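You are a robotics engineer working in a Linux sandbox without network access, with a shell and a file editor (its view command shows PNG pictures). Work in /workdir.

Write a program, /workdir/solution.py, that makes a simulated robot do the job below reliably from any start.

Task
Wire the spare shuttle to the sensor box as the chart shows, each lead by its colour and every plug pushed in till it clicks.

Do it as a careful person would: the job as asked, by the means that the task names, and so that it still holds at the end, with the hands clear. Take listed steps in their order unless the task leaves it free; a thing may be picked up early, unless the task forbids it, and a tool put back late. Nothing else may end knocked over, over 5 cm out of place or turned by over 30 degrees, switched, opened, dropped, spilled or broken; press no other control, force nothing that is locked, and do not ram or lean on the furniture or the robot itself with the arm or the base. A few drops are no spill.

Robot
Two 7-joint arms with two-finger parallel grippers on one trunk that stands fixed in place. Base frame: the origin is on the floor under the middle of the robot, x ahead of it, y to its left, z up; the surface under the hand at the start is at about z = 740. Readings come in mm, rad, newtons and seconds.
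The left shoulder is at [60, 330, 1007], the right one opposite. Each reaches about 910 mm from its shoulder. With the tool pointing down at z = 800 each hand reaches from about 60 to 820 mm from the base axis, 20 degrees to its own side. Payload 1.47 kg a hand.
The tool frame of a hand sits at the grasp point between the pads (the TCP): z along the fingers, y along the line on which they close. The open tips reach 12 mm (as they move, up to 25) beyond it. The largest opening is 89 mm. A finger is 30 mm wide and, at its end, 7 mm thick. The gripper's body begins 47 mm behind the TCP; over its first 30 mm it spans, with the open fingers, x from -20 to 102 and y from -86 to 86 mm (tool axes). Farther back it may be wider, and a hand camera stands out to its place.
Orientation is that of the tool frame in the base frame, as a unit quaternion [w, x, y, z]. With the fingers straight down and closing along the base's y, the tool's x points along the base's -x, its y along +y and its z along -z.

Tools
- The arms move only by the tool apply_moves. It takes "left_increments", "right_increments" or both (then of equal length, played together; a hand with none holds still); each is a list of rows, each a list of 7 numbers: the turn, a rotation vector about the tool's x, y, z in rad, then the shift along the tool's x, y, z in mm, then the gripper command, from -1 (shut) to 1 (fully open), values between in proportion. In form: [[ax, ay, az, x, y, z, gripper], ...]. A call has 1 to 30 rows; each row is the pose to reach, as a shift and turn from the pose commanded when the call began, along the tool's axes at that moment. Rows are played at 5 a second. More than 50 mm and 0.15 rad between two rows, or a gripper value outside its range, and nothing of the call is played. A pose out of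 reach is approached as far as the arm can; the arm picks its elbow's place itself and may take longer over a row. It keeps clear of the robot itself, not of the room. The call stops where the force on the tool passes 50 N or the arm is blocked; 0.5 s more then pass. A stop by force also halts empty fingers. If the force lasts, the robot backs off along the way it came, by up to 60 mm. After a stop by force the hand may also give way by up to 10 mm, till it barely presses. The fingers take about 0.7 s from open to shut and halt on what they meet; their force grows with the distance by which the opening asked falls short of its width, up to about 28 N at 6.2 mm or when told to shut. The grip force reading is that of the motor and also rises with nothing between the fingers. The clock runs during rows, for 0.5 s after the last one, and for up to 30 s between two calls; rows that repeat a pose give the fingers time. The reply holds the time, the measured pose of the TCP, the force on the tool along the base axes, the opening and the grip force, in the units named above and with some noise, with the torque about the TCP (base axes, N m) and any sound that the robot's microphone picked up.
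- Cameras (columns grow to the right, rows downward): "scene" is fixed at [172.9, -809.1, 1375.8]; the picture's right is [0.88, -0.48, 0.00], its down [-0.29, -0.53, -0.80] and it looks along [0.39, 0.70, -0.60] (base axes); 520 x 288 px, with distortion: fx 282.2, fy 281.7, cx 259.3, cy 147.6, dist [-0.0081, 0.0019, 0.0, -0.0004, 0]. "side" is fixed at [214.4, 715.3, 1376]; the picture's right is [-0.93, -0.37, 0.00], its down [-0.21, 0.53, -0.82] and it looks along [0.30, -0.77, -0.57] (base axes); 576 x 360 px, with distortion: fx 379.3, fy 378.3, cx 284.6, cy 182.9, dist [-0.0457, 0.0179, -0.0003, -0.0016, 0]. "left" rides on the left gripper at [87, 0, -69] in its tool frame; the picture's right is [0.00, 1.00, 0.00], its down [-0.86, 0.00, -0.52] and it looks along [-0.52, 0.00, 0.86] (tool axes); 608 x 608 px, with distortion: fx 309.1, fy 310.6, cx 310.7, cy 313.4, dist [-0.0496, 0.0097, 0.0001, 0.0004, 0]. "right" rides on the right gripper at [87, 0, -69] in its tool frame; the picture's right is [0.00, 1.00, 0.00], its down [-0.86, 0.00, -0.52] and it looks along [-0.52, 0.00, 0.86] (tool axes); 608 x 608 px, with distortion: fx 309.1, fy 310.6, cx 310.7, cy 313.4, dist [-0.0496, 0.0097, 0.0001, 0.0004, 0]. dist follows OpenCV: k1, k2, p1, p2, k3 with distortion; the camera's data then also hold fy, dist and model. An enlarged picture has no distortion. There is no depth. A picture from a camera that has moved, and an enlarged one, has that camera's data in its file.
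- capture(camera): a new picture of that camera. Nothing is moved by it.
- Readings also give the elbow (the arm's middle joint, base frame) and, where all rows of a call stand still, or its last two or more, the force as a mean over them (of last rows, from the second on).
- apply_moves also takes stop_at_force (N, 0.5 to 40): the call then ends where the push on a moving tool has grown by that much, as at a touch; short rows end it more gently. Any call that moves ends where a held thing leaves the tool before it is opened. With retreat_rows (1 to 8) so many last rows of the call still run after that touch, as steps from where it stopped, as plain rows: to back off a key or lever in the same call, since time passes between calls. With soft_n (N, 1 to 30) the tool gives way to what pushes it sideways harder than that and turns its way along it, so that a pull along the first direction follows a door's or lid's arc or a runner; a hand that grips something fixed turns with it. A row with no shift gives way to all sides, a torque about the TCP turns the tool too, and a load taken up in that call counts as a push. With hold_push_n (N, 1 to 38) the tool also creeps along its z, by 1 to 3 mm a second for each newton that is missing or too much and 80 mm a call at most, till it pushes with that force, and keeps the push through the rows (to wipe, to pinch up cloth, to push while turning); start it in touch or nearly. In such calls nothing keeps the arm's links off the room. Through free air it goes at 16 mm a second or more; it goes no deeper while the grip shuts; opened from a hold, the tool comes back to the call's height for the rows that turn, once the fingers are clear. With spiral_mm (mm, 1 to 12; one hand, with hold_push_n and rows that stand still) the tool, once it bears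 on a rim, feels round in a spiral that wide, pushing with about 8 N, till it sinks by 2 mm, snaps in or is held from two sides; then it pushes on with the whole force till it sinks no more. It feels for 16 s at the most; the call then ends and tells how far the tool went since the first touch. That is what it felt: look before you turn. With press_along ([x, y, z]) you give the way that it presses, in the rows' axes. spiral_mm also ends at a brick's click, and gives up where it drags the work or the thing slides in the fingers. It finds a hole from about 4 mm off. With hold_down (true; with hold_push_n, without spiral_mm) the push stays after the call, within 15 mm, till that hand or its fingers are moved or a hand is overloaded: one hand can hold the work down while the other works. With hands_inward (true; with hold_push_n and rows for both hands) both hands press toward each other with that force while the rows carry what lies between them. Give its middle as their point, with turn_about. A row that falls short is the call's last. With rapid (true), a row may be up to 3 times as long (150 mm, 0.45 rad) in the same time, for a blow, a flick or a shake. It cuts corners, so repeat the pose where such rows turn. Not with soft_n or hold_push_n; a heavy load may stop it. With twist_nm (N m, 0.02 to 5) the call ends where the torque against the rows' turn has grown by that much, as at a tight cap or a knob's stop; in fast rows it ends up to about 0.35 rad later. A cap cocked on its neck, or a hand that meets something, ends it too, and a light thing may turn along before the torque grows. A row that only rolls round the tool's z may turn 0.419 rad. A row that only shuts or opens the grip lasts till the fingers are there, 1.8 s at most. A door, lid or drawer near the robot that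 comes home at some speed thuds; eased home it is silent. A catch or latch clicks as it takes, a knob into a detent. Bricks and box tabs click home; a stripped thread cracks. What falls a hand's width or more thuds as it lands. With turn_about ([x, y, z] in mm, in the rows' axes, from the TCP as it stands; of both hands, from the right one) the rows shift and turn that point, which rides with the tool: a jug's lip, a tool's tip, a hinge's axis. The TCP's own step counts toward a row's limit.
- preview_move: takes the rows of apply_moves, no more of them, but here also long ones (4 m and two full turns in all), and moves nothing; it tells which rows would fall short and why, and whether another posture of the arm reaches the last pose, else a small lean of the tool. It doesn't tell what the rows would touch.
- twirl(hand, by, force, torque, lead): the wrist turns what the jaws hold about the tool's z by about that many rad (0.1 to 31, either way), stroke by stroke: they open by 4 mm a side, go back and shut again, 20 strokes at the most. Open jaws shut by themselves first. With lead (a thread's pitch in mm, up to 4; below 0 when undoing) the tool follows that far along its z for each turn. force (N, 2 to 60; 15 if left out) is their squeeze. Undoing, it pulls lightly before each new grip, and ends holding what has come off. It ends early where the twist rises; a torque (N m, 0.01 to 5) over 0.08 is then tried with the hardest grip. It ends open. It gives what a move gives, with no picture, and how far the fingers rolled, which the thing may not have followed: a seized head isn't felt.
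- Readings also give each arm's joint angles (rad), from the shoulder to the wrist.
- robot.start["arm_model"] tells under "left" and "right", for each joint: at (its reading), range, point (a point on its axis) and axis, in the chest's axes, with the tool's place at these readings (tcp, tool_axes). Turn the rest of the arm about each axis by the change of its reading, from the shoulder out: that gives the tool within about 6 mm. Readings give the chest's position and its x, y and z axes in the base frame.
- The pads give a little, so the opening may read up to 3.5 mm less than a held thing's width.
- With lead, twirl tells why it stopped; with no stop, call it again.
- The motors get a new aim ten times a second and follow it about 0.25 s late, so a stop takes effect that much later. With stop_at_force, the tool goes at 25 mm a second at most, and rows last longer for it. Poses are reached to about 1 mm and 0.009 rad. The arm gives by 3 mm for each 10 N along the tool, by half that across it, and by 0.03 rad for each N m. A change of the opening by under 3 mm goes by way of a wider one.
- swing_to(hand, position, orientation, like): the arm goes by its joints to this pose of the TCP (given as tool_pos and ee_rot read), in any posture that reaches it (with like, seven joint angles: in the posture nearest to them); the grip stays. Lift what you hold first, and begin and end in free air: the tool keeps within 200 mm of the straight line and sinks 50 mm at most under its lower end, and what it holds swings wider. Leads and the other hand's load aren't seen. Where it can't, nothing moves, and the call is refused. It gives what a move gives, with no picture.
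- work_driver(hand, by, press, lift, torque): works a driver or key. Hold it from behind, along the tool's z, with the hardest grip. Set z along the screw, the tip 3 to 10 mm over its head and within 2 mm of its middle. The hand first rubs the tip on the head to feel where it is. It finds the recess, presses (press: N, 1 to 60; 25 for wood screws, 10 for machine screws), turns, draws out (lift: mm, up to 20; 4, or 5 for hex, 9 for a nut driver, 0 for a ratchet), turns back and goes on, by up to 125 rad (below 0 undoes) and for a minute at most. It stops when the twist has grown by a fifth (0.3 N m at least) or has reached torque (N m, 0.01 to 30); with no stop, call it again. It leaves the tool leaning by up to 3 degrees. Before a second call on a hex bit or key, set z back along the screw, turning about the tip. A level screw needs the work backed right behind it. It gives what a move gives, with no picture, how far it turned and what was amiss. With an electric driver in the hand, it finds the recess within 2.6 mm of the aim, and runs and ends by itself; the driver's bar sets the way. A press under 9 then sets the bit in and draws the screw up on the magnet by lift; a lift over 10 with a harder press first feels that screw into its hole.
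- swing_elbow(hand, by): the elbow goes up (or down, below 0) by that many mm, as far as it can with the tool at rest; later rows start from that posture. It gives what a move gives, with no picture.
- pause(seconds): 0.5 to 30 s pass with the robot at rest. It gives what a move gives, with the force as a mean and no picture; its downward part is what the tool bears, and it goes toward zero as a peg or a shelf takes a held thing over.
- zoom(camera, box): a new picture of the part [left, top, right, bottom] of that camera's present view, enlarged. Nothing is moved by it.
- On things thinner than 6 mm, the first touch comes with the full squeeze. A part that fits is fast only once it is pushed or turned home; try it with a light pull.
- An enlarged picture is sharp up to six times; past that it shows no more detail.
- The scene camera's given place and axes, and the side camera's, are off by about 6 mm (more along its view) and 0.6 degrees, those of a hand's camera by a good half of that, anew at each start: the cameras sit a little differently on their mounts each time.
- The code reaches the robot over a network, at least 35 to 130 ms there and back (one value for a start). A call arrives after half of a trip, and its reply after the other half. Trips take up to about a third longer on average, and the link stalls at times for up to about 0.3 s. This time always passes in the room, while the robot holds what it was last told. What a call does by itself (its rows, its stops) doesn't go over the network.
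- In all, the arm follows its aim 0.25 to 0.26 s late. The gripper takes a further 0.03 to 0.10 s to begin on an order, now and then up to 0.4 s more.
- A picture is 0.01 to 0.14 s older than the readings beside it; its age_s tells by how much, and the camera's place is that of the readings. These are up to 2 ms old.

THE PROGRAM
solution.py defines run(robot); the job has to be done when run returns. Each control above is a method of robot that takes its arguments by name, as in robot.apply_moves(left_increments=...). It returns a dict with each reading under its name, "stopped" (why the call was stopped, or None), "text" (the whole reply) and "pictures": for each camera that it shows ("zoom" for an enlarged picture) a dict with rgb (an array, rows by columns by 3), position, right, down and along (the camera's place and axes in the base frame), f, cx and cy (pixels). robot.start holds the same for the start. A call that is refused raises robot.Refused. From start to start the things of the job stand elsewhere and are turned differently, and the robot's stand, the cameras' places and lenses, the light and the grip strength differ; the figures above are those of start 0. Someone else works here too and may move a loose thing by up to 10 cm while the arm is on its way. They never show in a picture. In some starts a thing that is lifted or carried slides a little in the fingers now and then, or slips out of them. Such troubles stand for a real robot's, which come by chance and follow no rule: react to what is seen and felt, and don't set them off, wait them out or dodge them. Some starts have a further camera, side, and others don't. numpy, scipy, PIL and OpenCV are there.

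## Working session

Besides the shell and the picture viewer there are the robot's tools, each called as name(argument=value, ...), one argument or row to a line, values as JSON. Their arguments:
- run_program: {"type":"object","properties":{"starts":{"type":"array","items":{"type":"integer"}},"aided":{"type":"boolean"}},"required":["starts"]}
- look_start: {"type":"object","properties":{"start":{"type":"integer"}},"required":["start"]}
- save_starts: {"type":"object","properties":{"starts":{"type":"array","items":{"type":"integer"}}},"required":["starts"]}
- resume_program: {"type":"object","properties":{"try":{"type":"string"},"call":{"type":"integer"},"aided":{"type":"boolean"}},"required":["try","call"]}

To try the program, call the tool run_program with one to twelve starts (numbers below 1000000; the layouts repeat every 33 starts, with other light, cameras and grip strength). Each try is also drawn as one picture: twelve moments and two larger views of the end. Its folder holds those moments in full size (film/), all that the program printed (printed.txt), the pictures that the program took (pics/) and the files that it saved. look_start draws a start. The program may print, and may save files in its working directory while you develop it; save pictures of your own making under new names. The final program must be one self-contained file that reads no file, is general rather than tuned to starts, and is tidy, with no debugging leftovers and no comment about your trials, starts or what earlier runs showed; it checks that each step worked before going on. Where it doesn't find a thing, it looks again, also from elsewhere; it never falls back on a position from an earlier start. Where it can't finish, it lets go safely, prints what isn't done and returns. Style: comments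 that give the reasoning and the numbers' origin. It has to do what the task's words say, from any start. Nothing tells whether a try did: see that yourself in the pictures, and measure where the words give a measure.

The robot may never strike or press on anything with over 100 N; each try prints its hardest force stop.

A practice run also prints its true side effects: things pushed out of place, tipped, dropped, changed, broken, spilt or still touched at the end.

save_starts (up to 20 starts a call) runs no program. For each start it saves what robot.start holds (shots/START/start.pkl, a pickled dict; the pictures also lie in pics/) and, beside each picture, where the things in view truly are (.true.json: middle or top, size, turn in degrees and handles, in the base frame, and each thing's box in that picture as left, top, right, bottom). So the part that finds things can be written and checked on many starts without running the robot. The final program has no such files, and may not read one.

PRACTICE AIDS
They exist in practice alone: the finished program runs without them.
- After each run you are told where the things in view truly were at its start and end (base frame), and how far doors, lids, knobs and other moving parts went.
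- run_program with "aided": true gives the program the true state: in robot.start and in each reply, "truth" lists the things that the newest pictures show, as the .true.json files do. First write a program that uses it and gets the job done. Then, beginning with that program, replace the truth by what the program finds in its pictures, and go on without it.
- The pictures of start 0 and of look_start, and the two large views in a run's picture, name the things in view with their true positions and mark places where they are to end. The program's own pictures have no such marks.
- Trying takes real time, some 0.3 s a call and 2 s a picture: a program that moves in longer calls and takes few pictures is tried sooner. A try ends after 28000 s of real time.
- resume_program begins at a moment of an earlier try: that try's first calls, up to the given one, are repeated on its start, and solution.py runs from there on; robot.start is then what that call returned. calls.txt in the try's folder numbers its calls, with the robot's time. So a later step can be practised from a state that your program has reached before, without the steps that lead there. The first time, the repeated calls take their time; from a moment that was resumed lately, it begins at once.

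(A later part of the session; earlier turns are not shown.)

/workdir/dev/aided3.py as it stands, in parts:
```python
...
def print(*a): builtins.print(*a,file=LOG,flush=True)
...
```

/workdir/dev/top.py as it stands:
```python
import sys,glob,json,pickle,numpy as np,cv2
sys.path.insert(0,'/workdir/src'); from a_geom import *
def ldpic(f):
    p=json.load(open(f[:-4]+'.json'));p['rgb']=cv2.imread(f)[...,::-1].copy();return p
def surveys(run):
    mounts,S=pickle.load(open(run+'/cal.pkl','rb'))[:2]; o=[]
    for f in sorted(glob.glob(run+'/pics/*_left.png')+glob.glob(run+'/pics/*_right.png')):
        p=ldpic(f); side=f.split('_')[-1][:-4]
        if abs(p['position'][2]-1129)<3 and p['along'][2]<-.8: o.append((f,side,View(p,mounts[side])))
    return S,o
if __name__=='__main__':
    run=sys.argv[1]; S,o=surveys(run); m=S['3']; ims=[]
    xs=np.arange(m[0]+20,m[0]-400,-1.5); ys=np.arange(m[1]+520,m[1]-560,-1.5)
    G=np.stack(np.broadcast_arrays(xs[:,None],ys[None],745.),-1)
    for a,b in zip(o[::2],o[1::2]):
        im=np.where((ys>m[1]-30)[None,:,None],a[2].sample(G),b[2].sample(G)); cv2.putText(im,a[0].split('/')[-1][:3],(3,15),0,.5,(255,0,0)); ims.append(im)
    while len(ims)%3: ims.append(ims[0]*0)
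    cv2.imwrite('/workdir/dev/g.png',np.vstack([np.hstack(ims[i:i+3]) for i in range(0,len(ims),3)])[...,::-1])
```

run_program(
  starts=[1,2,5,6,7,8,10,11,12,14,15,16],
  aided=true,
)

```text
start 1: the program ran to its end; ended at 400 s after 302 calls; force stops 0; side effects: none; picture: runs/011_start1/film.png
truly, at the start (base frame, mm): yellow lead middle [458.0, 103.0, 743.0]; yellow plug middle [608.0, 126.0, 747.0], turned -106.0 degrees; yellow plug middle [572.0, 3.0, 747.0], turned -106.0 degrees; blue lead middle [491.0, 417.0, 743.0]; blue plug middle [631.0, 477.0, 747.0], turned -92.0 degrees; blue plug middle [627.0, 349.0, 747.0], turned -92.0 degrees; orange lead middle [491.0, 50.0, 744.0]; orange plug middle [643.0, 39.0, 747.0], turned -119.0 degrees; orange plug middle [580.0, -72.0, 747.0], turned -119.0 degrees; black lead middle [407.0, 280.0, 743.0]; black plug middle [556.0, 310.0, 747.0], turned -104.0 degrees; black plug middle [526.0, 186.0, 747.0], turned -104.0 degrees; green lead middle [387.0, -331.0, 743.0]; green plug middle [484.0, -215.0, 747.0], turned -65.0 degrees; green plug middle [539.0, -330.0, 747.0], turned -65.0 degrees
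truly, at the end (base frame, mm): yellow lead middle [543.0, 11.0, 751.0]; yellow plug middle [669.0, 150.0, 780.0], turned -90.0 degrees; yellow plug middle [654.0, -157.0, 749.0], turned -124.0 degrees; blue lead middle [540.0, 229.0, 752.0]; blue plug middle [663.0, 377.0, 748.0], turned -62.0 degrees; blue plug middle [669.0, 110.0, 780.0], turned -90.0 degrees; orange lead middle [546.0, -66.0, 759.0]; orange plug middle [669.0, 70.0, 780.0], turned -90.0 degrees; orange plug middle [669.0, -205.0, 780.0], turned -90.0 degrees; black lead middle [541.0, 150.0, 758.0]; black plug middle [669.0, 270.0, 780.0], turned -90.0 degrees; black plug middle [669.0, 30.0, 780.0], turned -90.0 degrees; green lead middle [529.0, -72.0, 751.0]; green plug middle [669.0, -10.0, 780.0], turned -90.0 degrees; green plug middle [662.0, -129.0, 748.0], turned -84.0 degrees

start 2: the program ran to its end; ended at 333 s after 271 calls; force stops 0; side effects: none; picture: runs/011_start2/film.png
truly, at the start (base frame, mm): yellow lead middle [469.0, 7.0, 744.0]; yellow plug middle [599.0, 84.0, 747.0], turned -84.0 degrees; yellow plug middle [613.0, -43.0, 747.0], turned -84.0 degrees; blue lead middle [356.0, 418.0, 740.0]; blue plug middle [502.0, 455.0, 747.0], turned -100.0 degrees; blue plug middle [480.0, 336.0, 747.0], turned -97.0 degrees; orange lead middle [452.0, -93.0, 743.0]; orange plug middle [556.0, 19.0, 747.0], turned -68.0 degrees; orange plug middle [604.0, -100.0, 747.0], turned -68.0 degrees; black lead middle [481.0, 249.0, 743.0]; black plug middle [599.0, 346.0, 747.0], turned -76.0 degrees; black plug middle [631.0, 222.0, 747.0], turned -76.0 degrees; green lead middle [449.0, -240.0, 743.0]; green plug middle [581.0, -164.0, 747.0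], turned -85.0 degrees; green plug middle [593.0, -291.0, 747.0], turned -85.0 degrees; wiring chart middle [885.0, 87.0, 899.0], turned -83.0 degrees
truly, at the end (base frame, mm): yellow lead middle [502.0, 46.0, 745.0]; yellow plug middle [615.0, 100.0, 748.0], turned -86.0 degrees; yellow plug middle [641.0, 87.0, 748.0], turned -57.0 degrees; blue lead middle [544.0, 288.0, 758.0]; blue plug middle [669.0, 420.0, 780.0], turned -90.0 degrees; blue plug middle [669.0, 160.0, 780.0], turned -90.0 degrees; orange lead middle [576.0, 43.0, 769.0]; orange plug middle [669.0, 120.0, 780.0], turned -90.0 degrees; orange plug middle [706.0, 79.0, 833.0], turned -56.0 degrees; black lead middle [541.0, 198.0, 758.0]; black plug middle [669.0, 320.0, 780.0], turned -90.0 degrees; black plug middle [669.0, 80.0, 780.0], turned -90.0 degrees; green lead middle [547.0, -97.0, 755.0]; green plug middle [669.0, 40.0, 779.0], turned -91.0 degrees; green plug middle [669.0, -235.0, 780.0], turned -90.0 degrees

start 5: the program ran to its end; ended at 344 s after 279 calls; force stops 0; side effects: none; picture: runs/011_start5/film.png
truly, at the start (base frame, mm): yellow lead middle [427.0, -43.0, 744.0]; yellow plug middle [551.0, 24.0, 747.0], turned -86.0 degrees; yellow plug middle [579.0, -88.0, 747.0], turned -85.0 degrees; blue lead middle [401.0, 231.0, 743.0]; blue plug middle [548.0, 270.0, 747.0], turned -100.0 degrees; blue plug middle [525.0, 144.0, 747.0], turned -100.0 degrees; orange lead middle [333.0, -119.0, 742.0]; orange plug middle [443.0, -15.0, 748.0], turned -68.0 degrees; orange plug middle [484.0, -134.0, 747.0], turned -73.0 degrees; black lead middle [358.0, 69.0, 743.0]; black plug middle [450.0, 192.0, 748.0], turned -57.0 degrees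; black plug middle [506.0, 82.0, 747.0], turned -60.0 degrees; green lead middle [324.0, -412.0, 742.0]; green plug middle [445.0, -320.0, 747.0], turned -77.0 degrees; green plug middle [473.0, -444.0, 747.0], turned -77.0 degrees
truly, at the end (base frame, mm): yellow lead middle [438.0, -63.0, 743.0]; yellow plug middle [561.0, -73.0, 748.0], turned -117.0 degrees; yellow plug middle [579.0, -96.0, 747.0], turned -85.0 degrees; blue lead middle [494.0, 138.0, 757.0]; blue plug middle [619.0, 270.0, 780.0], turned -90.0 degrees; blue plug middle [619.0, 10.0, 779.0], turned -92.0 degrees; orange lead middle [497.0, -169.0, 757.0]; orange plug middle [619.0, -30.0, 780.0], turned -90.0 degrees; orange plug middle [620.0, -305.0, 780.0], turned -90.0 degrees; black lead middle [490.0, 51.0, 757.0]; black plug middle [619.0, 170.0, 779.0], turned -90.0 degrees; black plug middle [619.0, -69.0, 779.0], turned -91.0 degrees; green lead middle [496.0, -245.0, 759.0]; green plug middle [620.0, -110.0, 780.0], turned -90.0 degrees; green plug middle [620.0, -385.0, 780.0], turned -90.0 degrees

start 6: the program ran to its end; ended at 402 s after 312 calls; force stops 0; side effects: none; picture: runs/011_start6/film.png
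truly, at the start (base frame, mm): yellow lead middle [431.0, 32.0, 743.0]; yellow plug middle [554.0, 122.0, 747.0], turned -79.0 degrees; yellow plug middle [579.0, -4.0, 747.0], turned -79.0 degrees; blue lead middle [405.0, 402.0, 743.0]; blue plug middle [555.0, 384.0, 747.0], turned -122.0 degrees; blue plug middle [488.0, 275.0, 747.0], turned -122.0 degrees; orange lead middle [356.0, -61.0, 744.0]; orange plug middle [475.0, 34.0, 747.0], turned -74.0 degrees; orange plug middle [504.0, -89.0, 747.0], turned -76.0 degrees; black lead middle [350.0, 195.0, 743.0]; black plug middle [501.0, 210.0, 747.0], turned -109.0 degrees; black plug middle [459.0, 89.0, 747.0], turned -109.0 degrees; green lead middle [314.0, -223.0, 741.0]; green plug middle [465.0, -204.0, 747.0], turned -107.0 degrees; green plug middle [427.0, -325.0, 747.0], turned -107.0 degrees
truly, at the end (base frame, mm): yellow lead middle [497.0, 15.0, 757.0]; yellow plug middle [619.0, 150.0, 780.0], turned -90.0 degrees; yellow plug middle [620.0, -125.0, 780.0], turned -90.0 degrees; blue lead middle [494.0, 238.0, 759.0]; blue plug middle [619.0, 370.0, 780.0], turned -90.0 degrees; blue plug middle [619.0, 110.0, 780.0], turned -90.0 degrees; orange lead middle [496.0, -70.0, 758.0]; orange plug middle [619.0, 70.0, 780.0], turned -90.0 degrees; orange plug middle [619.0, -205.0, 780.0], turned -90.0 degrees; black lead middle [491.0, 150.0, 759.0]; black plug middle [619.0, 270.0, 780.0], turned -90.0 degrees; black plug middle [619.0, 30.0, 780.0], turned -91.0 degrees; green lead middle [496.0, -145.0, 759.0]; green plug middle [619.0, -10.0, 780.0], turned -90.0 degrees; green plug middle [619.0, -285.0, 780.0], turned -90.0 degrees

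start 7: the program ran to its end; ended at 394 s after 302 calls; force stops 0; side effects: none; picture: runs/011_start7/film.png
truly, at the start (base frame, mm): yellow lead middle [318.0, 139.0, 743.0]; yellow plug middle [469.0, 129.0, 747.0], turned -119.0 degrees; yellow plug middle [408.0, 17.0, 747.0], turned -119.0 degrees; blue lead middle [326.0, 370.0, 743.0]; blue plug middle [418.0, 491.0, 747.0], turned -62.0 degrees; blue plug middle [478.0, 379.0, 747.0], turned -62.0 degrees; orange lead middle [299.0, -101.0, 743.0]; orange plug middle [440.0, -45.0, 747.0], turned -93.0 degrees; orange plug middle [433.0, -173.0, 747.0], turned -93.0 degrees; black lead middle [295.0, 216.0, 744.0]; black plug middle [447.0, 218.0, 747.0], turned -114.0 degrees; black plug middle [396.0, 102.0, 747.0], turned -114.0 degrees; green lead middle [300.0, -256.0, 743.0]; green plug middle [452.0, -244.0, 747.0], turned -110.0 degrees; green plug middle [407.0, -364.0, 747.0], turned -110.0 degrees; wiring chart middle [761.0, 12.0, 899.0], turned -90.0 degrees
truly, at the end (base frame, mm): yellow lead middle [396.0, 8.0, 757.0]; yellow plug middle [519.0, 150.0, 780.0], turned -89.0 degrees; yellow plug middle [519.0, -125.0, 780.0], turned -90.0 degrees; blue lead middle [394.0, 238.0, 759.0]; blue plug middle [519.0, 370.0, 780.0], turned -90.0 degrees; blue plug middle [519.0, 110.0, 780.0], turned -90.0 degrees; orange lead middle [396.0, -72.0, 757.0]; orange plug middle [519.0, 69.0, 780.0], turned -87.0 degrees; orange plug middle [520.0, -205.0, 780.0], turned -90.0 degrees; black lead middle [391.0, 148.0, 758.0]; black plug middle [519.0, 270.0, 780.0], turned -89.0 degrees; black plug middle [519.0, 30.0, 780.0], turned -90.0 degrees; green lead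 middle [396.0, -145.0, 759.0]; green plug middle [519.0, -10.0, 780.0], turned -90.0 degrees; green plug middle [520.0, -285.0, 780.0], turned -90.0 degrees

start 8: the program ran to its end; ended at 395 s after 307 calls; force stops 0; side effects: none; picture: runs/011_start8/film.png
truly, at the start (base frame, mm): yellow lead middle [325.0, -78.0, 743.0]; yellow plug middle [459.0, -6.0, 747.0], turned -86.0 degrees; yellow plug middle [467.0, -133.0, 747.0], turned -86.0 degrees; blue lead middle [323.0, 159.0, 744.0]; blue plug middle [467.0, 197.0, 747.0], turned -101.0 degrees; blue plug middle [451.0, 70.0, 747.0], turned -102.0 degrees; orange lead middle [332.0, -274.0, 743.0]; orange plug middle [453.0, -181.0, 747.0], turned -77.0 degrees; orange plug middle [481.0, -306.0, 747.0], turned -77.0 degrees; black lead middle [384.0, 92.0, 743.0]; black plug middle [521.0, 157.0, 747.0], turned -89.0 degrees; black plug middle [523.0, 29.0, 747.0], turned -89.0 degrees; green lead middle [369.0, -428.0, 743.0]; green plug middle [510.0, -370.0, 747.0], turned -92.0 degrees; green plug middle [505.0, -498.0, 747.0], turned -92.0 degrees
truly, at the end (base frame, mm): yellow lead middle [447.0, -141.0, 757.0]; yellow plug middle [569.0, 0.0, 780.0], turned -90.0 degrees; yellow plug middle [570.0, -275.0, 780.0], turned -90.0 degrees; blue lead middle [444.0, 88.0, 759.0]; blue plug middle [569.0, 220.0, 780.0], turned -90.0 degrees; blue plug middle [569.0, -40.0, 780.0], turned -90.0 degrees; orange lead middle [447.0, -219.0, 755.0]; orange plug middle [569.0, -80.0, 780.0], turned -89.0 degrees; orange plug middle [569.0, -355.0, 779.0], turned -89.0 degrees; black lead middle [441.0, 2.0, 758.0]; black plug middle [569.0, 120.0, 780.0], turned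 -90.0 degrees; black plug middle [570.0, -120.0, 780.0], turned -90.0 degrees; green lead middle [446.0, -296.0, 759.0]; green plug middle [570.0, -160.0, 780.0], turned -90.0 degrees; green plug middle [570.0, -435.0, 780.0], turned -90.0 degrees

start 10: the program ran to its end; ended at 402 s after 304 calls; force stops 0; side effects: none; picture: runs/011_start10/film.png
truly, at the start (base frame, mm): yellow lead middle [386.0, 49.0, 743.0]; yellow plug middle [518.0, 124.0, 747.0], turned -85.0 degrees; yellow plug middle [529.0, -4.0, 747.0], turned -85.0 degrees; blue lead middle [493.0, 509.0, 743.0]; blue plug middle [645.0, 505.0, 747.0], turned -116.0 degrees; blue plug middle [588.0, 390.0, 747.0], turned -116.0 degrees; orange lead middle [410.0, -118.0, 743.0]; orange plug middle [548.0, -54.0, 747.0], turned -90.0 degrees; orange plug middle [548.0, -182.0, 747.0], turned -90.0 degrees; black lead middle [370.0, 238.0, 743.0]; black plug middle [514.0, 287.0, 747.0], turned -96.0 degrees; black plug middle [500.0, 160.0, 747.0], turned -96.0 degrees; green lead middle [395.0, -289.0, 743.0]; green plug middle [530.0, -218.0, 747.0], turned -87.0 degrees; green plug middle [536.0, -346.0, 747.0], turned -87.0 degrees
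truly, at the end (base frame, mm): yellow lead middle [496.0, 15.0, 757.0]; yellow plug middle [619.0, 150.0, 780.0], turned -90.0 degrees; yellow plug middle [619.0, -125.0, 780.0], turned -90.0 degrees; blue lead middle [494.0, 239.0, 759.0]; blue plug middle [619.0, 370.0, 780.0], turned -90.0 degrees; blue plug middle [619.0, 110.0, 780.0], turned -90.0 degrees; orange lead middle [496.0, -70.0, 758.0]; orange plug middle [619.0, 70.0, 780.0], turned -90.0 degrees; orange plug middle [620.0, -205.0, 780.0], turned -90.0 degrees; black lead middle [491.0, 148.0, 758.0]; black plug middle [619.0, 270.0, 780.0], turned -90.0 degrees; black plug middle [619.0, 30.0, 780.0], turned -90.0 degrees; green lead middle [496.0, -145.0, 759.0]; green plug middle [619.0, -10.0, 780.0], turned -90.0 degrees; green plug middle [620.0, -285.0, 780.0], turned -90.0 degrees

start 11: the program ran to its end; ended at 412 s after 307 calls; force stops 0; side effects: none; picture: runs/011_start11/film.png
truly, at the start (base frame, mm): yellow lead middle [465.0, 54.0, 743.0]; yellow plug middle [593.0, 135.0, 747.0], turned -82.0 degrees; yellow plug middle [610.0, 9.0, 747.0], turned -82.0 degrees; blue lead middle [495.0, 504.0, 743.0]; blue plug middle [646.0, 524.0, 747.0], turned -107.0 degrees; blue plug middle [607.0, 402.0, 747.0], turned -107.0 degrees; orange lead middle [388.0, -12.0, 743.0]; orange plug middle [533.0, 30.0, 747.0], turned -98.0 degrees; orange plug middle [515.0, -94.0, 747.0], turned -99.0 degrees; black lead middle [452.0, 321.0, 743.0]; black plug middle [604.0, 326.0, 747.0], turned -113.0 degrees; black plug middle [554.0, 208.0, 747.0], turned -113.0 degrees; green lead middle [438.0, -235.0, 743.0]; green plug middle [554.0, -136.0, 747.0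], turned -75.0 degrees; green plug middle [588.0, -260.0, 747.0], turned -75.0 degrees
truly, at the end (base frame, mm): yellow lead middle [547.0, 13.0, 757.0]; yellow plug middle [669.0, 150.0, 780.0], turned -90.0 degrees; yellow plug middle [669.0, -125.0, 780.0], turned -90.0 degrees; blue lead middle [544.0, 239.0, 759.0]; blue plug middle [669.0, 370.0, 780.0], turned -90.0 degrees; blue plug middle [669.0, 110.0, 780.0], turned -90.0 degrees; orange lead middle [546.0, -68.0, 758.0]; orange plug middle [669.0, 70.0, 780.0], turned -90.0 degrees; orange plug middle [669.0, -205.0, 780.0], turned -90.0 degrees; black lead middle [541.0, 147.0, 758.0]; black plug middle [669.0, 270.0, 780.0], turned -89.0 degrees; black plug middle [669.0, 30.0, 779.0], turned -90.0 degrees; green lead middle [546.0, -144.0, 758.0]; green plug middle [669.0, -10.0, 780.0], turned -90.0 degrees; green plug middle [669.0, -285.0, 780.0], turned -90.0 degrees

start 12: the program ran to its end; ended at 381 s after 312 calls; force stops 0; side effects: none; picture: runs/011_start12/film.png
truly, at the start (base frame, mm): yellow lead middle [479.0, -51.0, 743.0]; yellow plug middle [622.0, -2.0, 747.0], turned -95.0 degrees; yellow plug middle [609.0, -129.0, 747.0], turned -95.0 degrees; blue lead middle [520.0, 484.0, 743.0]; blue plug middle [670.0, 458.0, 747.0], turned -125.0 degrees; blue plug middle [598.0, 353.0, 747.0], turned -125.0 degrees; orange lead middle [369.0, -53.0, 742.0]; orange plug middle [498.0, 28.0, 747.0], turned -82.0 degrees; orange plug middle [513.0, -97.0, 748.0], turned -83.0 degrees; black lead middle [460.0, 165.0, 743.0]; black plug middle [578.0, 261.0, 747.0], turned -76.0 degrees; black plug middle [610.0, 137.0, 747.0], turned -76.0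 degrees; green lead middle [462.0, -305.0, 743.0]; green plug middle [598.0, -239.0, 747.0], turned -89.0 degrees; green plug middle [601.0, -367.0, 747.0], turned -89.0 degrees
truly, at the end (base frame, mm): yellow lead middle [514.0, -99.0, 749.0]; yellow plug middle [625.0, -1.0, 748.0], turned -87.0 degrees; yellow plug middle [670.0, -175.0, 780.0], turned -90.0 degrees; blue lead middle [536.0, 176.0, 751.0]; blue plug middle [654.0, 326.0, 748.0], turned -60.0 degrees; blue plug middle [669.0, 60.0, 780.0], turned -90.0 degrees; orange lead middle [533.0, -58.0, 754.0]; orange plug middle [668.0, 21.0, 781.0], turned -91.0 degrees; orange plug middle [653.0, -63.0, 749.0], turned -56.0 degrees; black lead middle [541.0, 98.0, 758.0]; black plug middle [669.0, 220.0, 780.0], turned -90.0 degrees; black plug middle [668.0, -20.0, 780.0], turned -89.0 degrees; green lead middle [546.0, -197.0, 759.0]; green plug middle [669.0, -59.0, 780.0], turned -91.0 degrees; green plug middle [670.0, -335.0, 780.0], turned -90.0 degrees

start 14: the program crashed; ended at 59 s after 46 calls; force stops 0; side effects: none; picture: runs/011_start14/film.png
truly, at the start (base frame, mm): yellow lead middle [442.0, -38.0, 744.0]; yellow plug middle [582.0, 22.0, 747.0], turned -92.0 degrees; yellow plug middle [578.0, -107.0, 747.0], turned -92.0 degrees; blue lead middle [447.0, 202.0, 744.0]; blue plug middle [584.0, 268.0, 747.0], turned -89.0 degrees; blue plug middle [586.0, 140.0, 747.0], turned -89.0 degrees; orange lead middle [403.0, -94.0, 743.0]; orange plug middle [552.0, -61.0, 747.0], turned -102.0 degrees; orange plug middle [525.0, -186.0, 747.0], turned -102.0 degrees; black lead middle [355.0, 90.0, 743.0]; black plug middle [472.0, 187.0,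 747.0], turned -75.0 degrees; black plug middle [505.0, 64.0, 747.0], turned -75.0 degrees; green lead middle [454.0, -316.0, 743.0]; green plug middle [594.0, -258.0, 747.0], turned -92.0 degrees; green plug middle [589.0, -386.0, 747.0], turned -92.0 degrees
truly, at the end (base frame, mm): yellow lead middle [442.0, -38.0, 744.0]; yellow plug middle [582.0, 22.0, 747.0], turned -92.0 degrees; yellow plug middle [578.0, -107.0, 747.0], turned -92.0 degrees; blue lead middle [447.0, 202.0, 744.0]; blue plug middle [584.0, 268.0, 747.0], turned -89.0 degrees; blue plug middle [586.0, 140.0, 747.0], turned -89.0 degrees; orange lead middle [403.0, -94.0, 743.0]; orange plug middle [552.0, -61.0, 747.0], turned -102.0 degrees; orange plug middle [525.0, -186.0, 747.0], turned -102.0 degrees; black lead middle [355.0, 90.0, 743.0]; black plug middle [472.0, 187.0, 747.0], turned -75.0 degrees; black plug middle [505.0, 64.0, 747.0], turned -75.0 degrees; green lead middle [454.0, -316.0, 743.0]; green plug middle [594.0, -258.0, 747.0], turned -92.0 degrees; green plug middle [589.0, -386.0, 747.0], turned -92.0 degrees; wiring chart middle [857.0, 15.0, 899.0], turned -87.0 degrees
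Traceback (most recent call last):
  File "solution.py", line 350, in run
    park(A)
    ~~~~^^^
  File "solution.py", line 336, in park
    def park(A): goto(A,np.array([380,A.sign*430,1050.]),tool_axes(A.sign*.5))
                 ~~~~^^^^^^^^^^^^^^^^^^^^^^^^^^^^^^^^^^^^^^^^^^^^^^^^^^^^^^^^^
  File "solution.py", line 332, in goto
    A.swing(p,R,c[w][0])
    ~~~~~~~^^^^^^^^^^^^^
  File "solution.py", line 212, in swing
    self.read(self.robot.swing_to(hand=self.side, position=[*map(float, place)],
              ~~~~~~~~~~~~~~~~~~~^^^^^^^^^^^^^^^^^^^^^^^^^^^^^^^^^^^^^^^^^^^^^^^
Refused: it found no way there; nothing moved

start 15: the program ran to its end; ended at 343 s after 277 calls; force stops 0; side effects: none; picture: runs/011_start15/film.png
truly, at the start (base frame, mm): yellow lead middle [343.0, 92.0, 744.0]; yellow plug middle [461.0, 188.0, 747.0], turned -76.0 degrees; yellow plug middle [492.0, 62.0, 747.0], turned -76.0 degrees; blue lead middle [269.0, 509.0, 741.0]; blue plug middle [420.0, 505.0, 747.0], turned -116.0 degrees; blue plug middle [365.0, 390.0, 747.0], turned -116.0 degrees; orange lead middle [270.0, 1.0, 742.0]; orange plug middle [358.0, 125.0, 747.0], turned -61.0 degrees; orange plug middle [421.0, 14.0, 747.0], turned -61.0 degrees; black lead middle [310.0, 199.0, 744.0]; black plug middle [434.0, 258.0, 747.0], turned -80.0 degrees; black plug middle [457.0, 133.0, 747.0], turned -80.0 degrees; green lead middle [262.0, -198.0, 741.0]; green plug middle [408.0, -158.0, 747.0], turned -99.0 degrees; green plug middle [388.0, -283.0, 747.0], turned -99.0 degrees; wiring chart middle [795.0, 133.0, 899.0], turned -85.0 degrees
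truly, at the end (base frame, mm): yellow lead middle [377.0, 95.0, 744.0]; yellow plug middle [466.0, 185.0, 748.0], turned -80.0 degrees; yellow plug middle [541.0, 105.0, 748.0], turned -67.0 degrees; blue lead middle [443.0, 288.0, 760.0]; blue plug middle [569.0, 420.0, 780.0], turned -90.0 degrees; blue plug middle [569.0, 160.0, 780.0], turned -90.0 degrees; orange lead middle [445.0, -21.0, 756.0]; orange plug middle [568.0, 119.0, 779.0], turned -87.0 degrees; orange plug middle [570.0, -155.0, 780.0], turned -90.0 degrees; black lead middle [444.0, 217.0, 760.0]; black plug middle [569.0, 320.0, 780.0], turned -90.0 degrees; black plug middle [568.0, 79.0, 780.0], turned -88.0 degrees; green lead middle [446.0, -95.0, 759.0]; green plug middle [569.0, 40.0, 780.0], turned -90.0 degrees; green plug middle [570.0, -235.0, 780.0], turned -90.0 degrees

start 16: the program ran to its end; ended at 382 s after 301 calls; force stops 0; side effects: none; picture: runs/011_start16/film.png
truly, at the start (base frame, mm): yellow lead middle [495.0, -9.0, 743.0]; yellow plug middle [641.0, 45.0, 747.0], turned -98.0 degrees; yellow plug middle [623.0, -82.0, 747.0], turned -98.0 degrees; blue lead middle [499.0, 390.0, 743.0]; blue plug middle [646.0, 431.0, 747.0], turned -99.0 degrees; blue plug middle [625.0, 305.0, 747.0], turned -99.0 degrees; orange lead middle [439.0, -293.0, 744.0]; orange plug middle [521.0, -165.0, 747.0], turned -56.0 degrees; orange plug middle [591.0, -273.0, 747.0], turned -59.0 degrees; black lead middle [387.0, 166.0, 742.0]; black plug middle [538.0, 186.0, 747.0], turned -107.0 degrees; black plug middle [501.0, 64.0, 747.0], turned -107.0 degrees; green lead middle [489.0, -389.0, 744.0]; green plug middle [632.0, -341.0, 747.0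], turned -92.0 degrees; green plug middle [621.0, -468.0, 747.0], turned -96.0 degrees
truly, at the end (base frame, mm): yellow lead middle [547.0, -95.0, 756.0]; yellow plug middle [669.0, 50.0, 780.0], turned -89.0 degrees; yellow plug middle [670.0, -225.0, 780.0], turned -90.0 degrees; blue lead middle [544.0, 139.0, 758.0]; blue plug middle [669.0, 270.0, 780.0], turned -90.0 degrees; blue plug middle [669.0, 10.0, 780.0], turned -90.0 degrees; orange lead middle [561.0, -151.0, 763.0]; orange plug middle [669.0, -30.0, 780.0], turned -90.0 degrees; orange plug middle [670.0, -305.0, 780.0], turned -90.0 degrees; black lead middle [307.0, -360.0, 711.0]; black plug middle [429.0, -233.0, 748.0], turned -101.0 degrees; black plug middle [392.0, -423.0, 748.0], turned -71.0 degrees; green lead middle [559.0, -253.0, 764.0]; green plug middle [670.0, -110.0, 780.0], turned -90.0 degrees; green plug middle [670.0, -385.0, 780.0], turned -90.0 degrees
```

```bash
cd /workdir; du -sh runs/011_start1; ls runs/011_start1/pics | head -30 | tr '\n' ' '; for s in 1 2 5 12 15 16; do r=runs/011_start$s; echo; echo == $r; grep -E "^[a-z]+ \[|in hand|BAD|LOST|depth|pop|thud|touch|grip|count" $r/log.txt | python3 -c "
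import sys,re
o=''
for l in sys.stdin:
    l=l.strip()
    if re.match(r'^(yellow|blue|orange|black|green)',l): o+='\n'+l.split(' ')[0]+' '
    elif l.startswith('touch'): o+='z'+re.search(r'p=\[(.*?)\]',l).group(1).split()[2]+' '
    elif l.startswith('grip'): o+='w'+re.search(r' w=(\S+)',l).group(1)+' '
    elif l.startswith('in hand'): o+=l[7:36]+' '
    elif l.startswith('depth'): o+='d%.1f '%float(l.split()[1])
    elif 'pop' in l or 'thud' in l: o+='<'+l.split()[0]+' '+' '.join(re.findall('pop|thud|snap',l))+'>'
    else: o+=l[:20]
print(o.replace('\n',' | '))
"; done
```

```text
45M	runs/011_start1
000_left.json 000_left.png 000_right.json 000_right.png 000_scene.json 000_scene.png 000_side.json 000_side.png 007_left.json 007_left.png 008_right.json 008_right.png 014_left.json 014_left.png 017_left.json 017_left.png 021_left.json 021_left.png 025_left.json 025_left.png 028_left.json 028_left.png 032_left.json 032_left.png 037_right.json 037_right.png 040_right.json 040_right.png 044_right.json 044_right.png 
== runs/011_start1
 | orange z766.1 w15.0  [  5.2   0.2 -19.3] -90.0 90 d11.4  | orange z768.1 w14.7  [  7.4   0.3 -21.3] -90.0 90 d11.5  | black z765.1 w14.8  [  6.2  -0.1 -18.4] -90.0 90 d12.0  | black z766. w14.8  [  6.1  -0.4 -19.4] -89.0 90 d11.6  | yellow z765.9 w14.7  [  9.9   0.5 -19. ] -90.0 90 d11.3  | yellow z764.8 w14.5  [  4.2   0.  -18.2] -90.0 90 d11.5  | blue z766.2 w14.6  [  8.1   0.1 -20. ] -90.0 90 d11.8  | blue z765.1 w14.5  [  5.2   0.1 -18.9] -89.0 90 d0.9  | green z765. w14.7  [  7.2   0.1 -18.5] -90.0 90 d11.4  | green z773.1 w0.4 BAD GRIP

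== runs/011_start2
 | orange z765.1 w14.6  [  3.4  -0.3 -18.8] -90.0 90 d11.9  | orange z764.9 w14.8  [  7.9  -0.2 -18.1] -90.0 90 d11.4  | black z767.1 w14.8  [  7.4  -0.2 -20.2] -90.0 91 d11.6  | black z764.9 w14.7  [  5.1  -0.1 -19.2] -90.0 90 d12.5  | yellow  | yellow count | blue z764.9 w14.9  [  5.   -0.4 -17.5] -90.0 90 d12.1  | blue z765. w14.6  [  8.3   0.  -18.7] -90.0 90 d13.1  | green z764.9 w15.0  [  7.4   0.1 -19.2] -90.0 90 d11.9  | green z767.1 w14.9 <pre pop> [  9.    0.  -20.7] -91.0 98 d12.1 

== runs/011_start5
 | orange z765.1 w14.6  [  3.3  -0.3 -18.5] -89.0 91 d11.7  | orange z766.6 w14.9  [  9.1   0.3 -19.4] -89.0 90 d12.2  | black z764.8 w14.7  [  6.5  -0.3 -17.7] -89.0 90 d12.2  | black z764.9 w14.5  [  7.6  -0.3 -18.1] -89.0 90 d12.1  | yellow z780.1 w0.0 BAD GRIP | yellow count | blue z769.3 w15.1  [  8.9  -0.1 -22.2] -92.0 96 d12.1  | blue z765.1 w14.7  [ 10.7   0.4 -18.8] -90.0 90 d13.4  | green z767.1 w14.8  [  8.8   0.3 -21.1] -90.0 90 d11.7  | green z765. w14.7  [  4.1  -0.7 -18.8] -91.0 90 d11.0 

== runs/011_start12
 | orange z768.5 w15.0  [  8.3   0.4 -22.5] -90.0 90 d12.7  | orange z768.9 w14.9  [  9.9  -0.1 -22.7] -90.0 90 d12.2  | black z765. w15.0  [  7.   -0.1 -19.6] -90.0 90 d12.9  | black z765. w14.5  [  8.6  -0.3 -18.4] -90.0 90 d13.1  | yellow z765.1 w14.8  [  3.4   0.6 -18.7] -90.0 90 d12.1  | yellow z790.6 w0.2 BAD GRIP | blue z764.9 w15.1  [ 10.5   0.5 -18.3] -90.0 91 d12.9  | blue z764.9 w14.6  [  8.9  -0.5 -19.1] -89.0 90 d3.6  | green z765.1 w15.0  [  8.1   0.4 -19.7] -90.0 90 d11.5  | green z767.1 w14.8 <pre pop> [  8.3   0.  -20.5] -90.0 88 d11.7 

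== runs/011_start15
 | orange z765. w14.7  [  7.8  -0.3 -19. ] -90.0 90 d11.2  | orange z765. w15.0  [  9.7   0.3 -18.7] -90.0 90 d10.9  | black z764.9 w14.9  [  7.   -0.3 -18.1] -90.0 90 d11.0  | black z765.9 w14.8  [  7.6  -0.2 -19.4] -90.0 90 d10.2  | yellow z794.2 w7.4 BAD GRIP | yellow count | blue z765. w14.8  [  7.5   0.1 -19.3] -90.0 90 d11.4  | blue z765.1 w14.6  [  5.2   0.1 -19.1] -90.0 90 d10.9  | green z764.9 w14.7  [  8.9   0.1 -18.7] -91.0 90 d10.7  | green z764.8 w14.9  [  5.5   0.4 -18.1] -91.0 90 d10.5 

== runs/011_start16
 | orange z765.1 w14.5  [  8.8   0.  -18.8] -90.0 90 d12.0  | orange z765.1 w14.9  [  4.6   0.6 -19. ] -90.0 90 d11.4  | black z768.8 w15.5  [  4.   -0.6 -22. ] -90.0 90 d11.8  | black z765.1 w14.8  [  7.4   0.  -18.5] -90.0 90 d12.6  | yellow z766.6 w14.6  [ 10.1  -0.1 -19.9] -90.0 90 d11.9  | yellow z765. w14.9 <pre pop> [  6.5  -0.3 -18.9] -90.0 90 d11.5  | blue z767.1 w14.9  [  8.1   0.1 -20.9] -90.0 90 d11.7  | blue z765.7 w14.6  [  5.8  -0.2 -19. ] -89.0 90 d12.4  | green z766.4 w14.7  [  7.4  -0.1 -20.2] -90.0 90 d11.1  | green z764.9 w15.0  [  6.5   0.  -18.9] -90.0 90 d10.7 
```

```bash
cd /workdir; mkdir -p keep; python3 dev/top.py runs/011_start16; cp dev/g.png dev/g16.png; python3 dev/top.py runs/011_start2; cp dev/g.png dev/g2.png; python3 -c "
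import cv2
for n in ('16','2'):
    i=cv2.imread(f'dev/g{n}.png'); print(i.shape)"
```

```text
(1120, 2160, 3)
(1120, 2160, 3)
```

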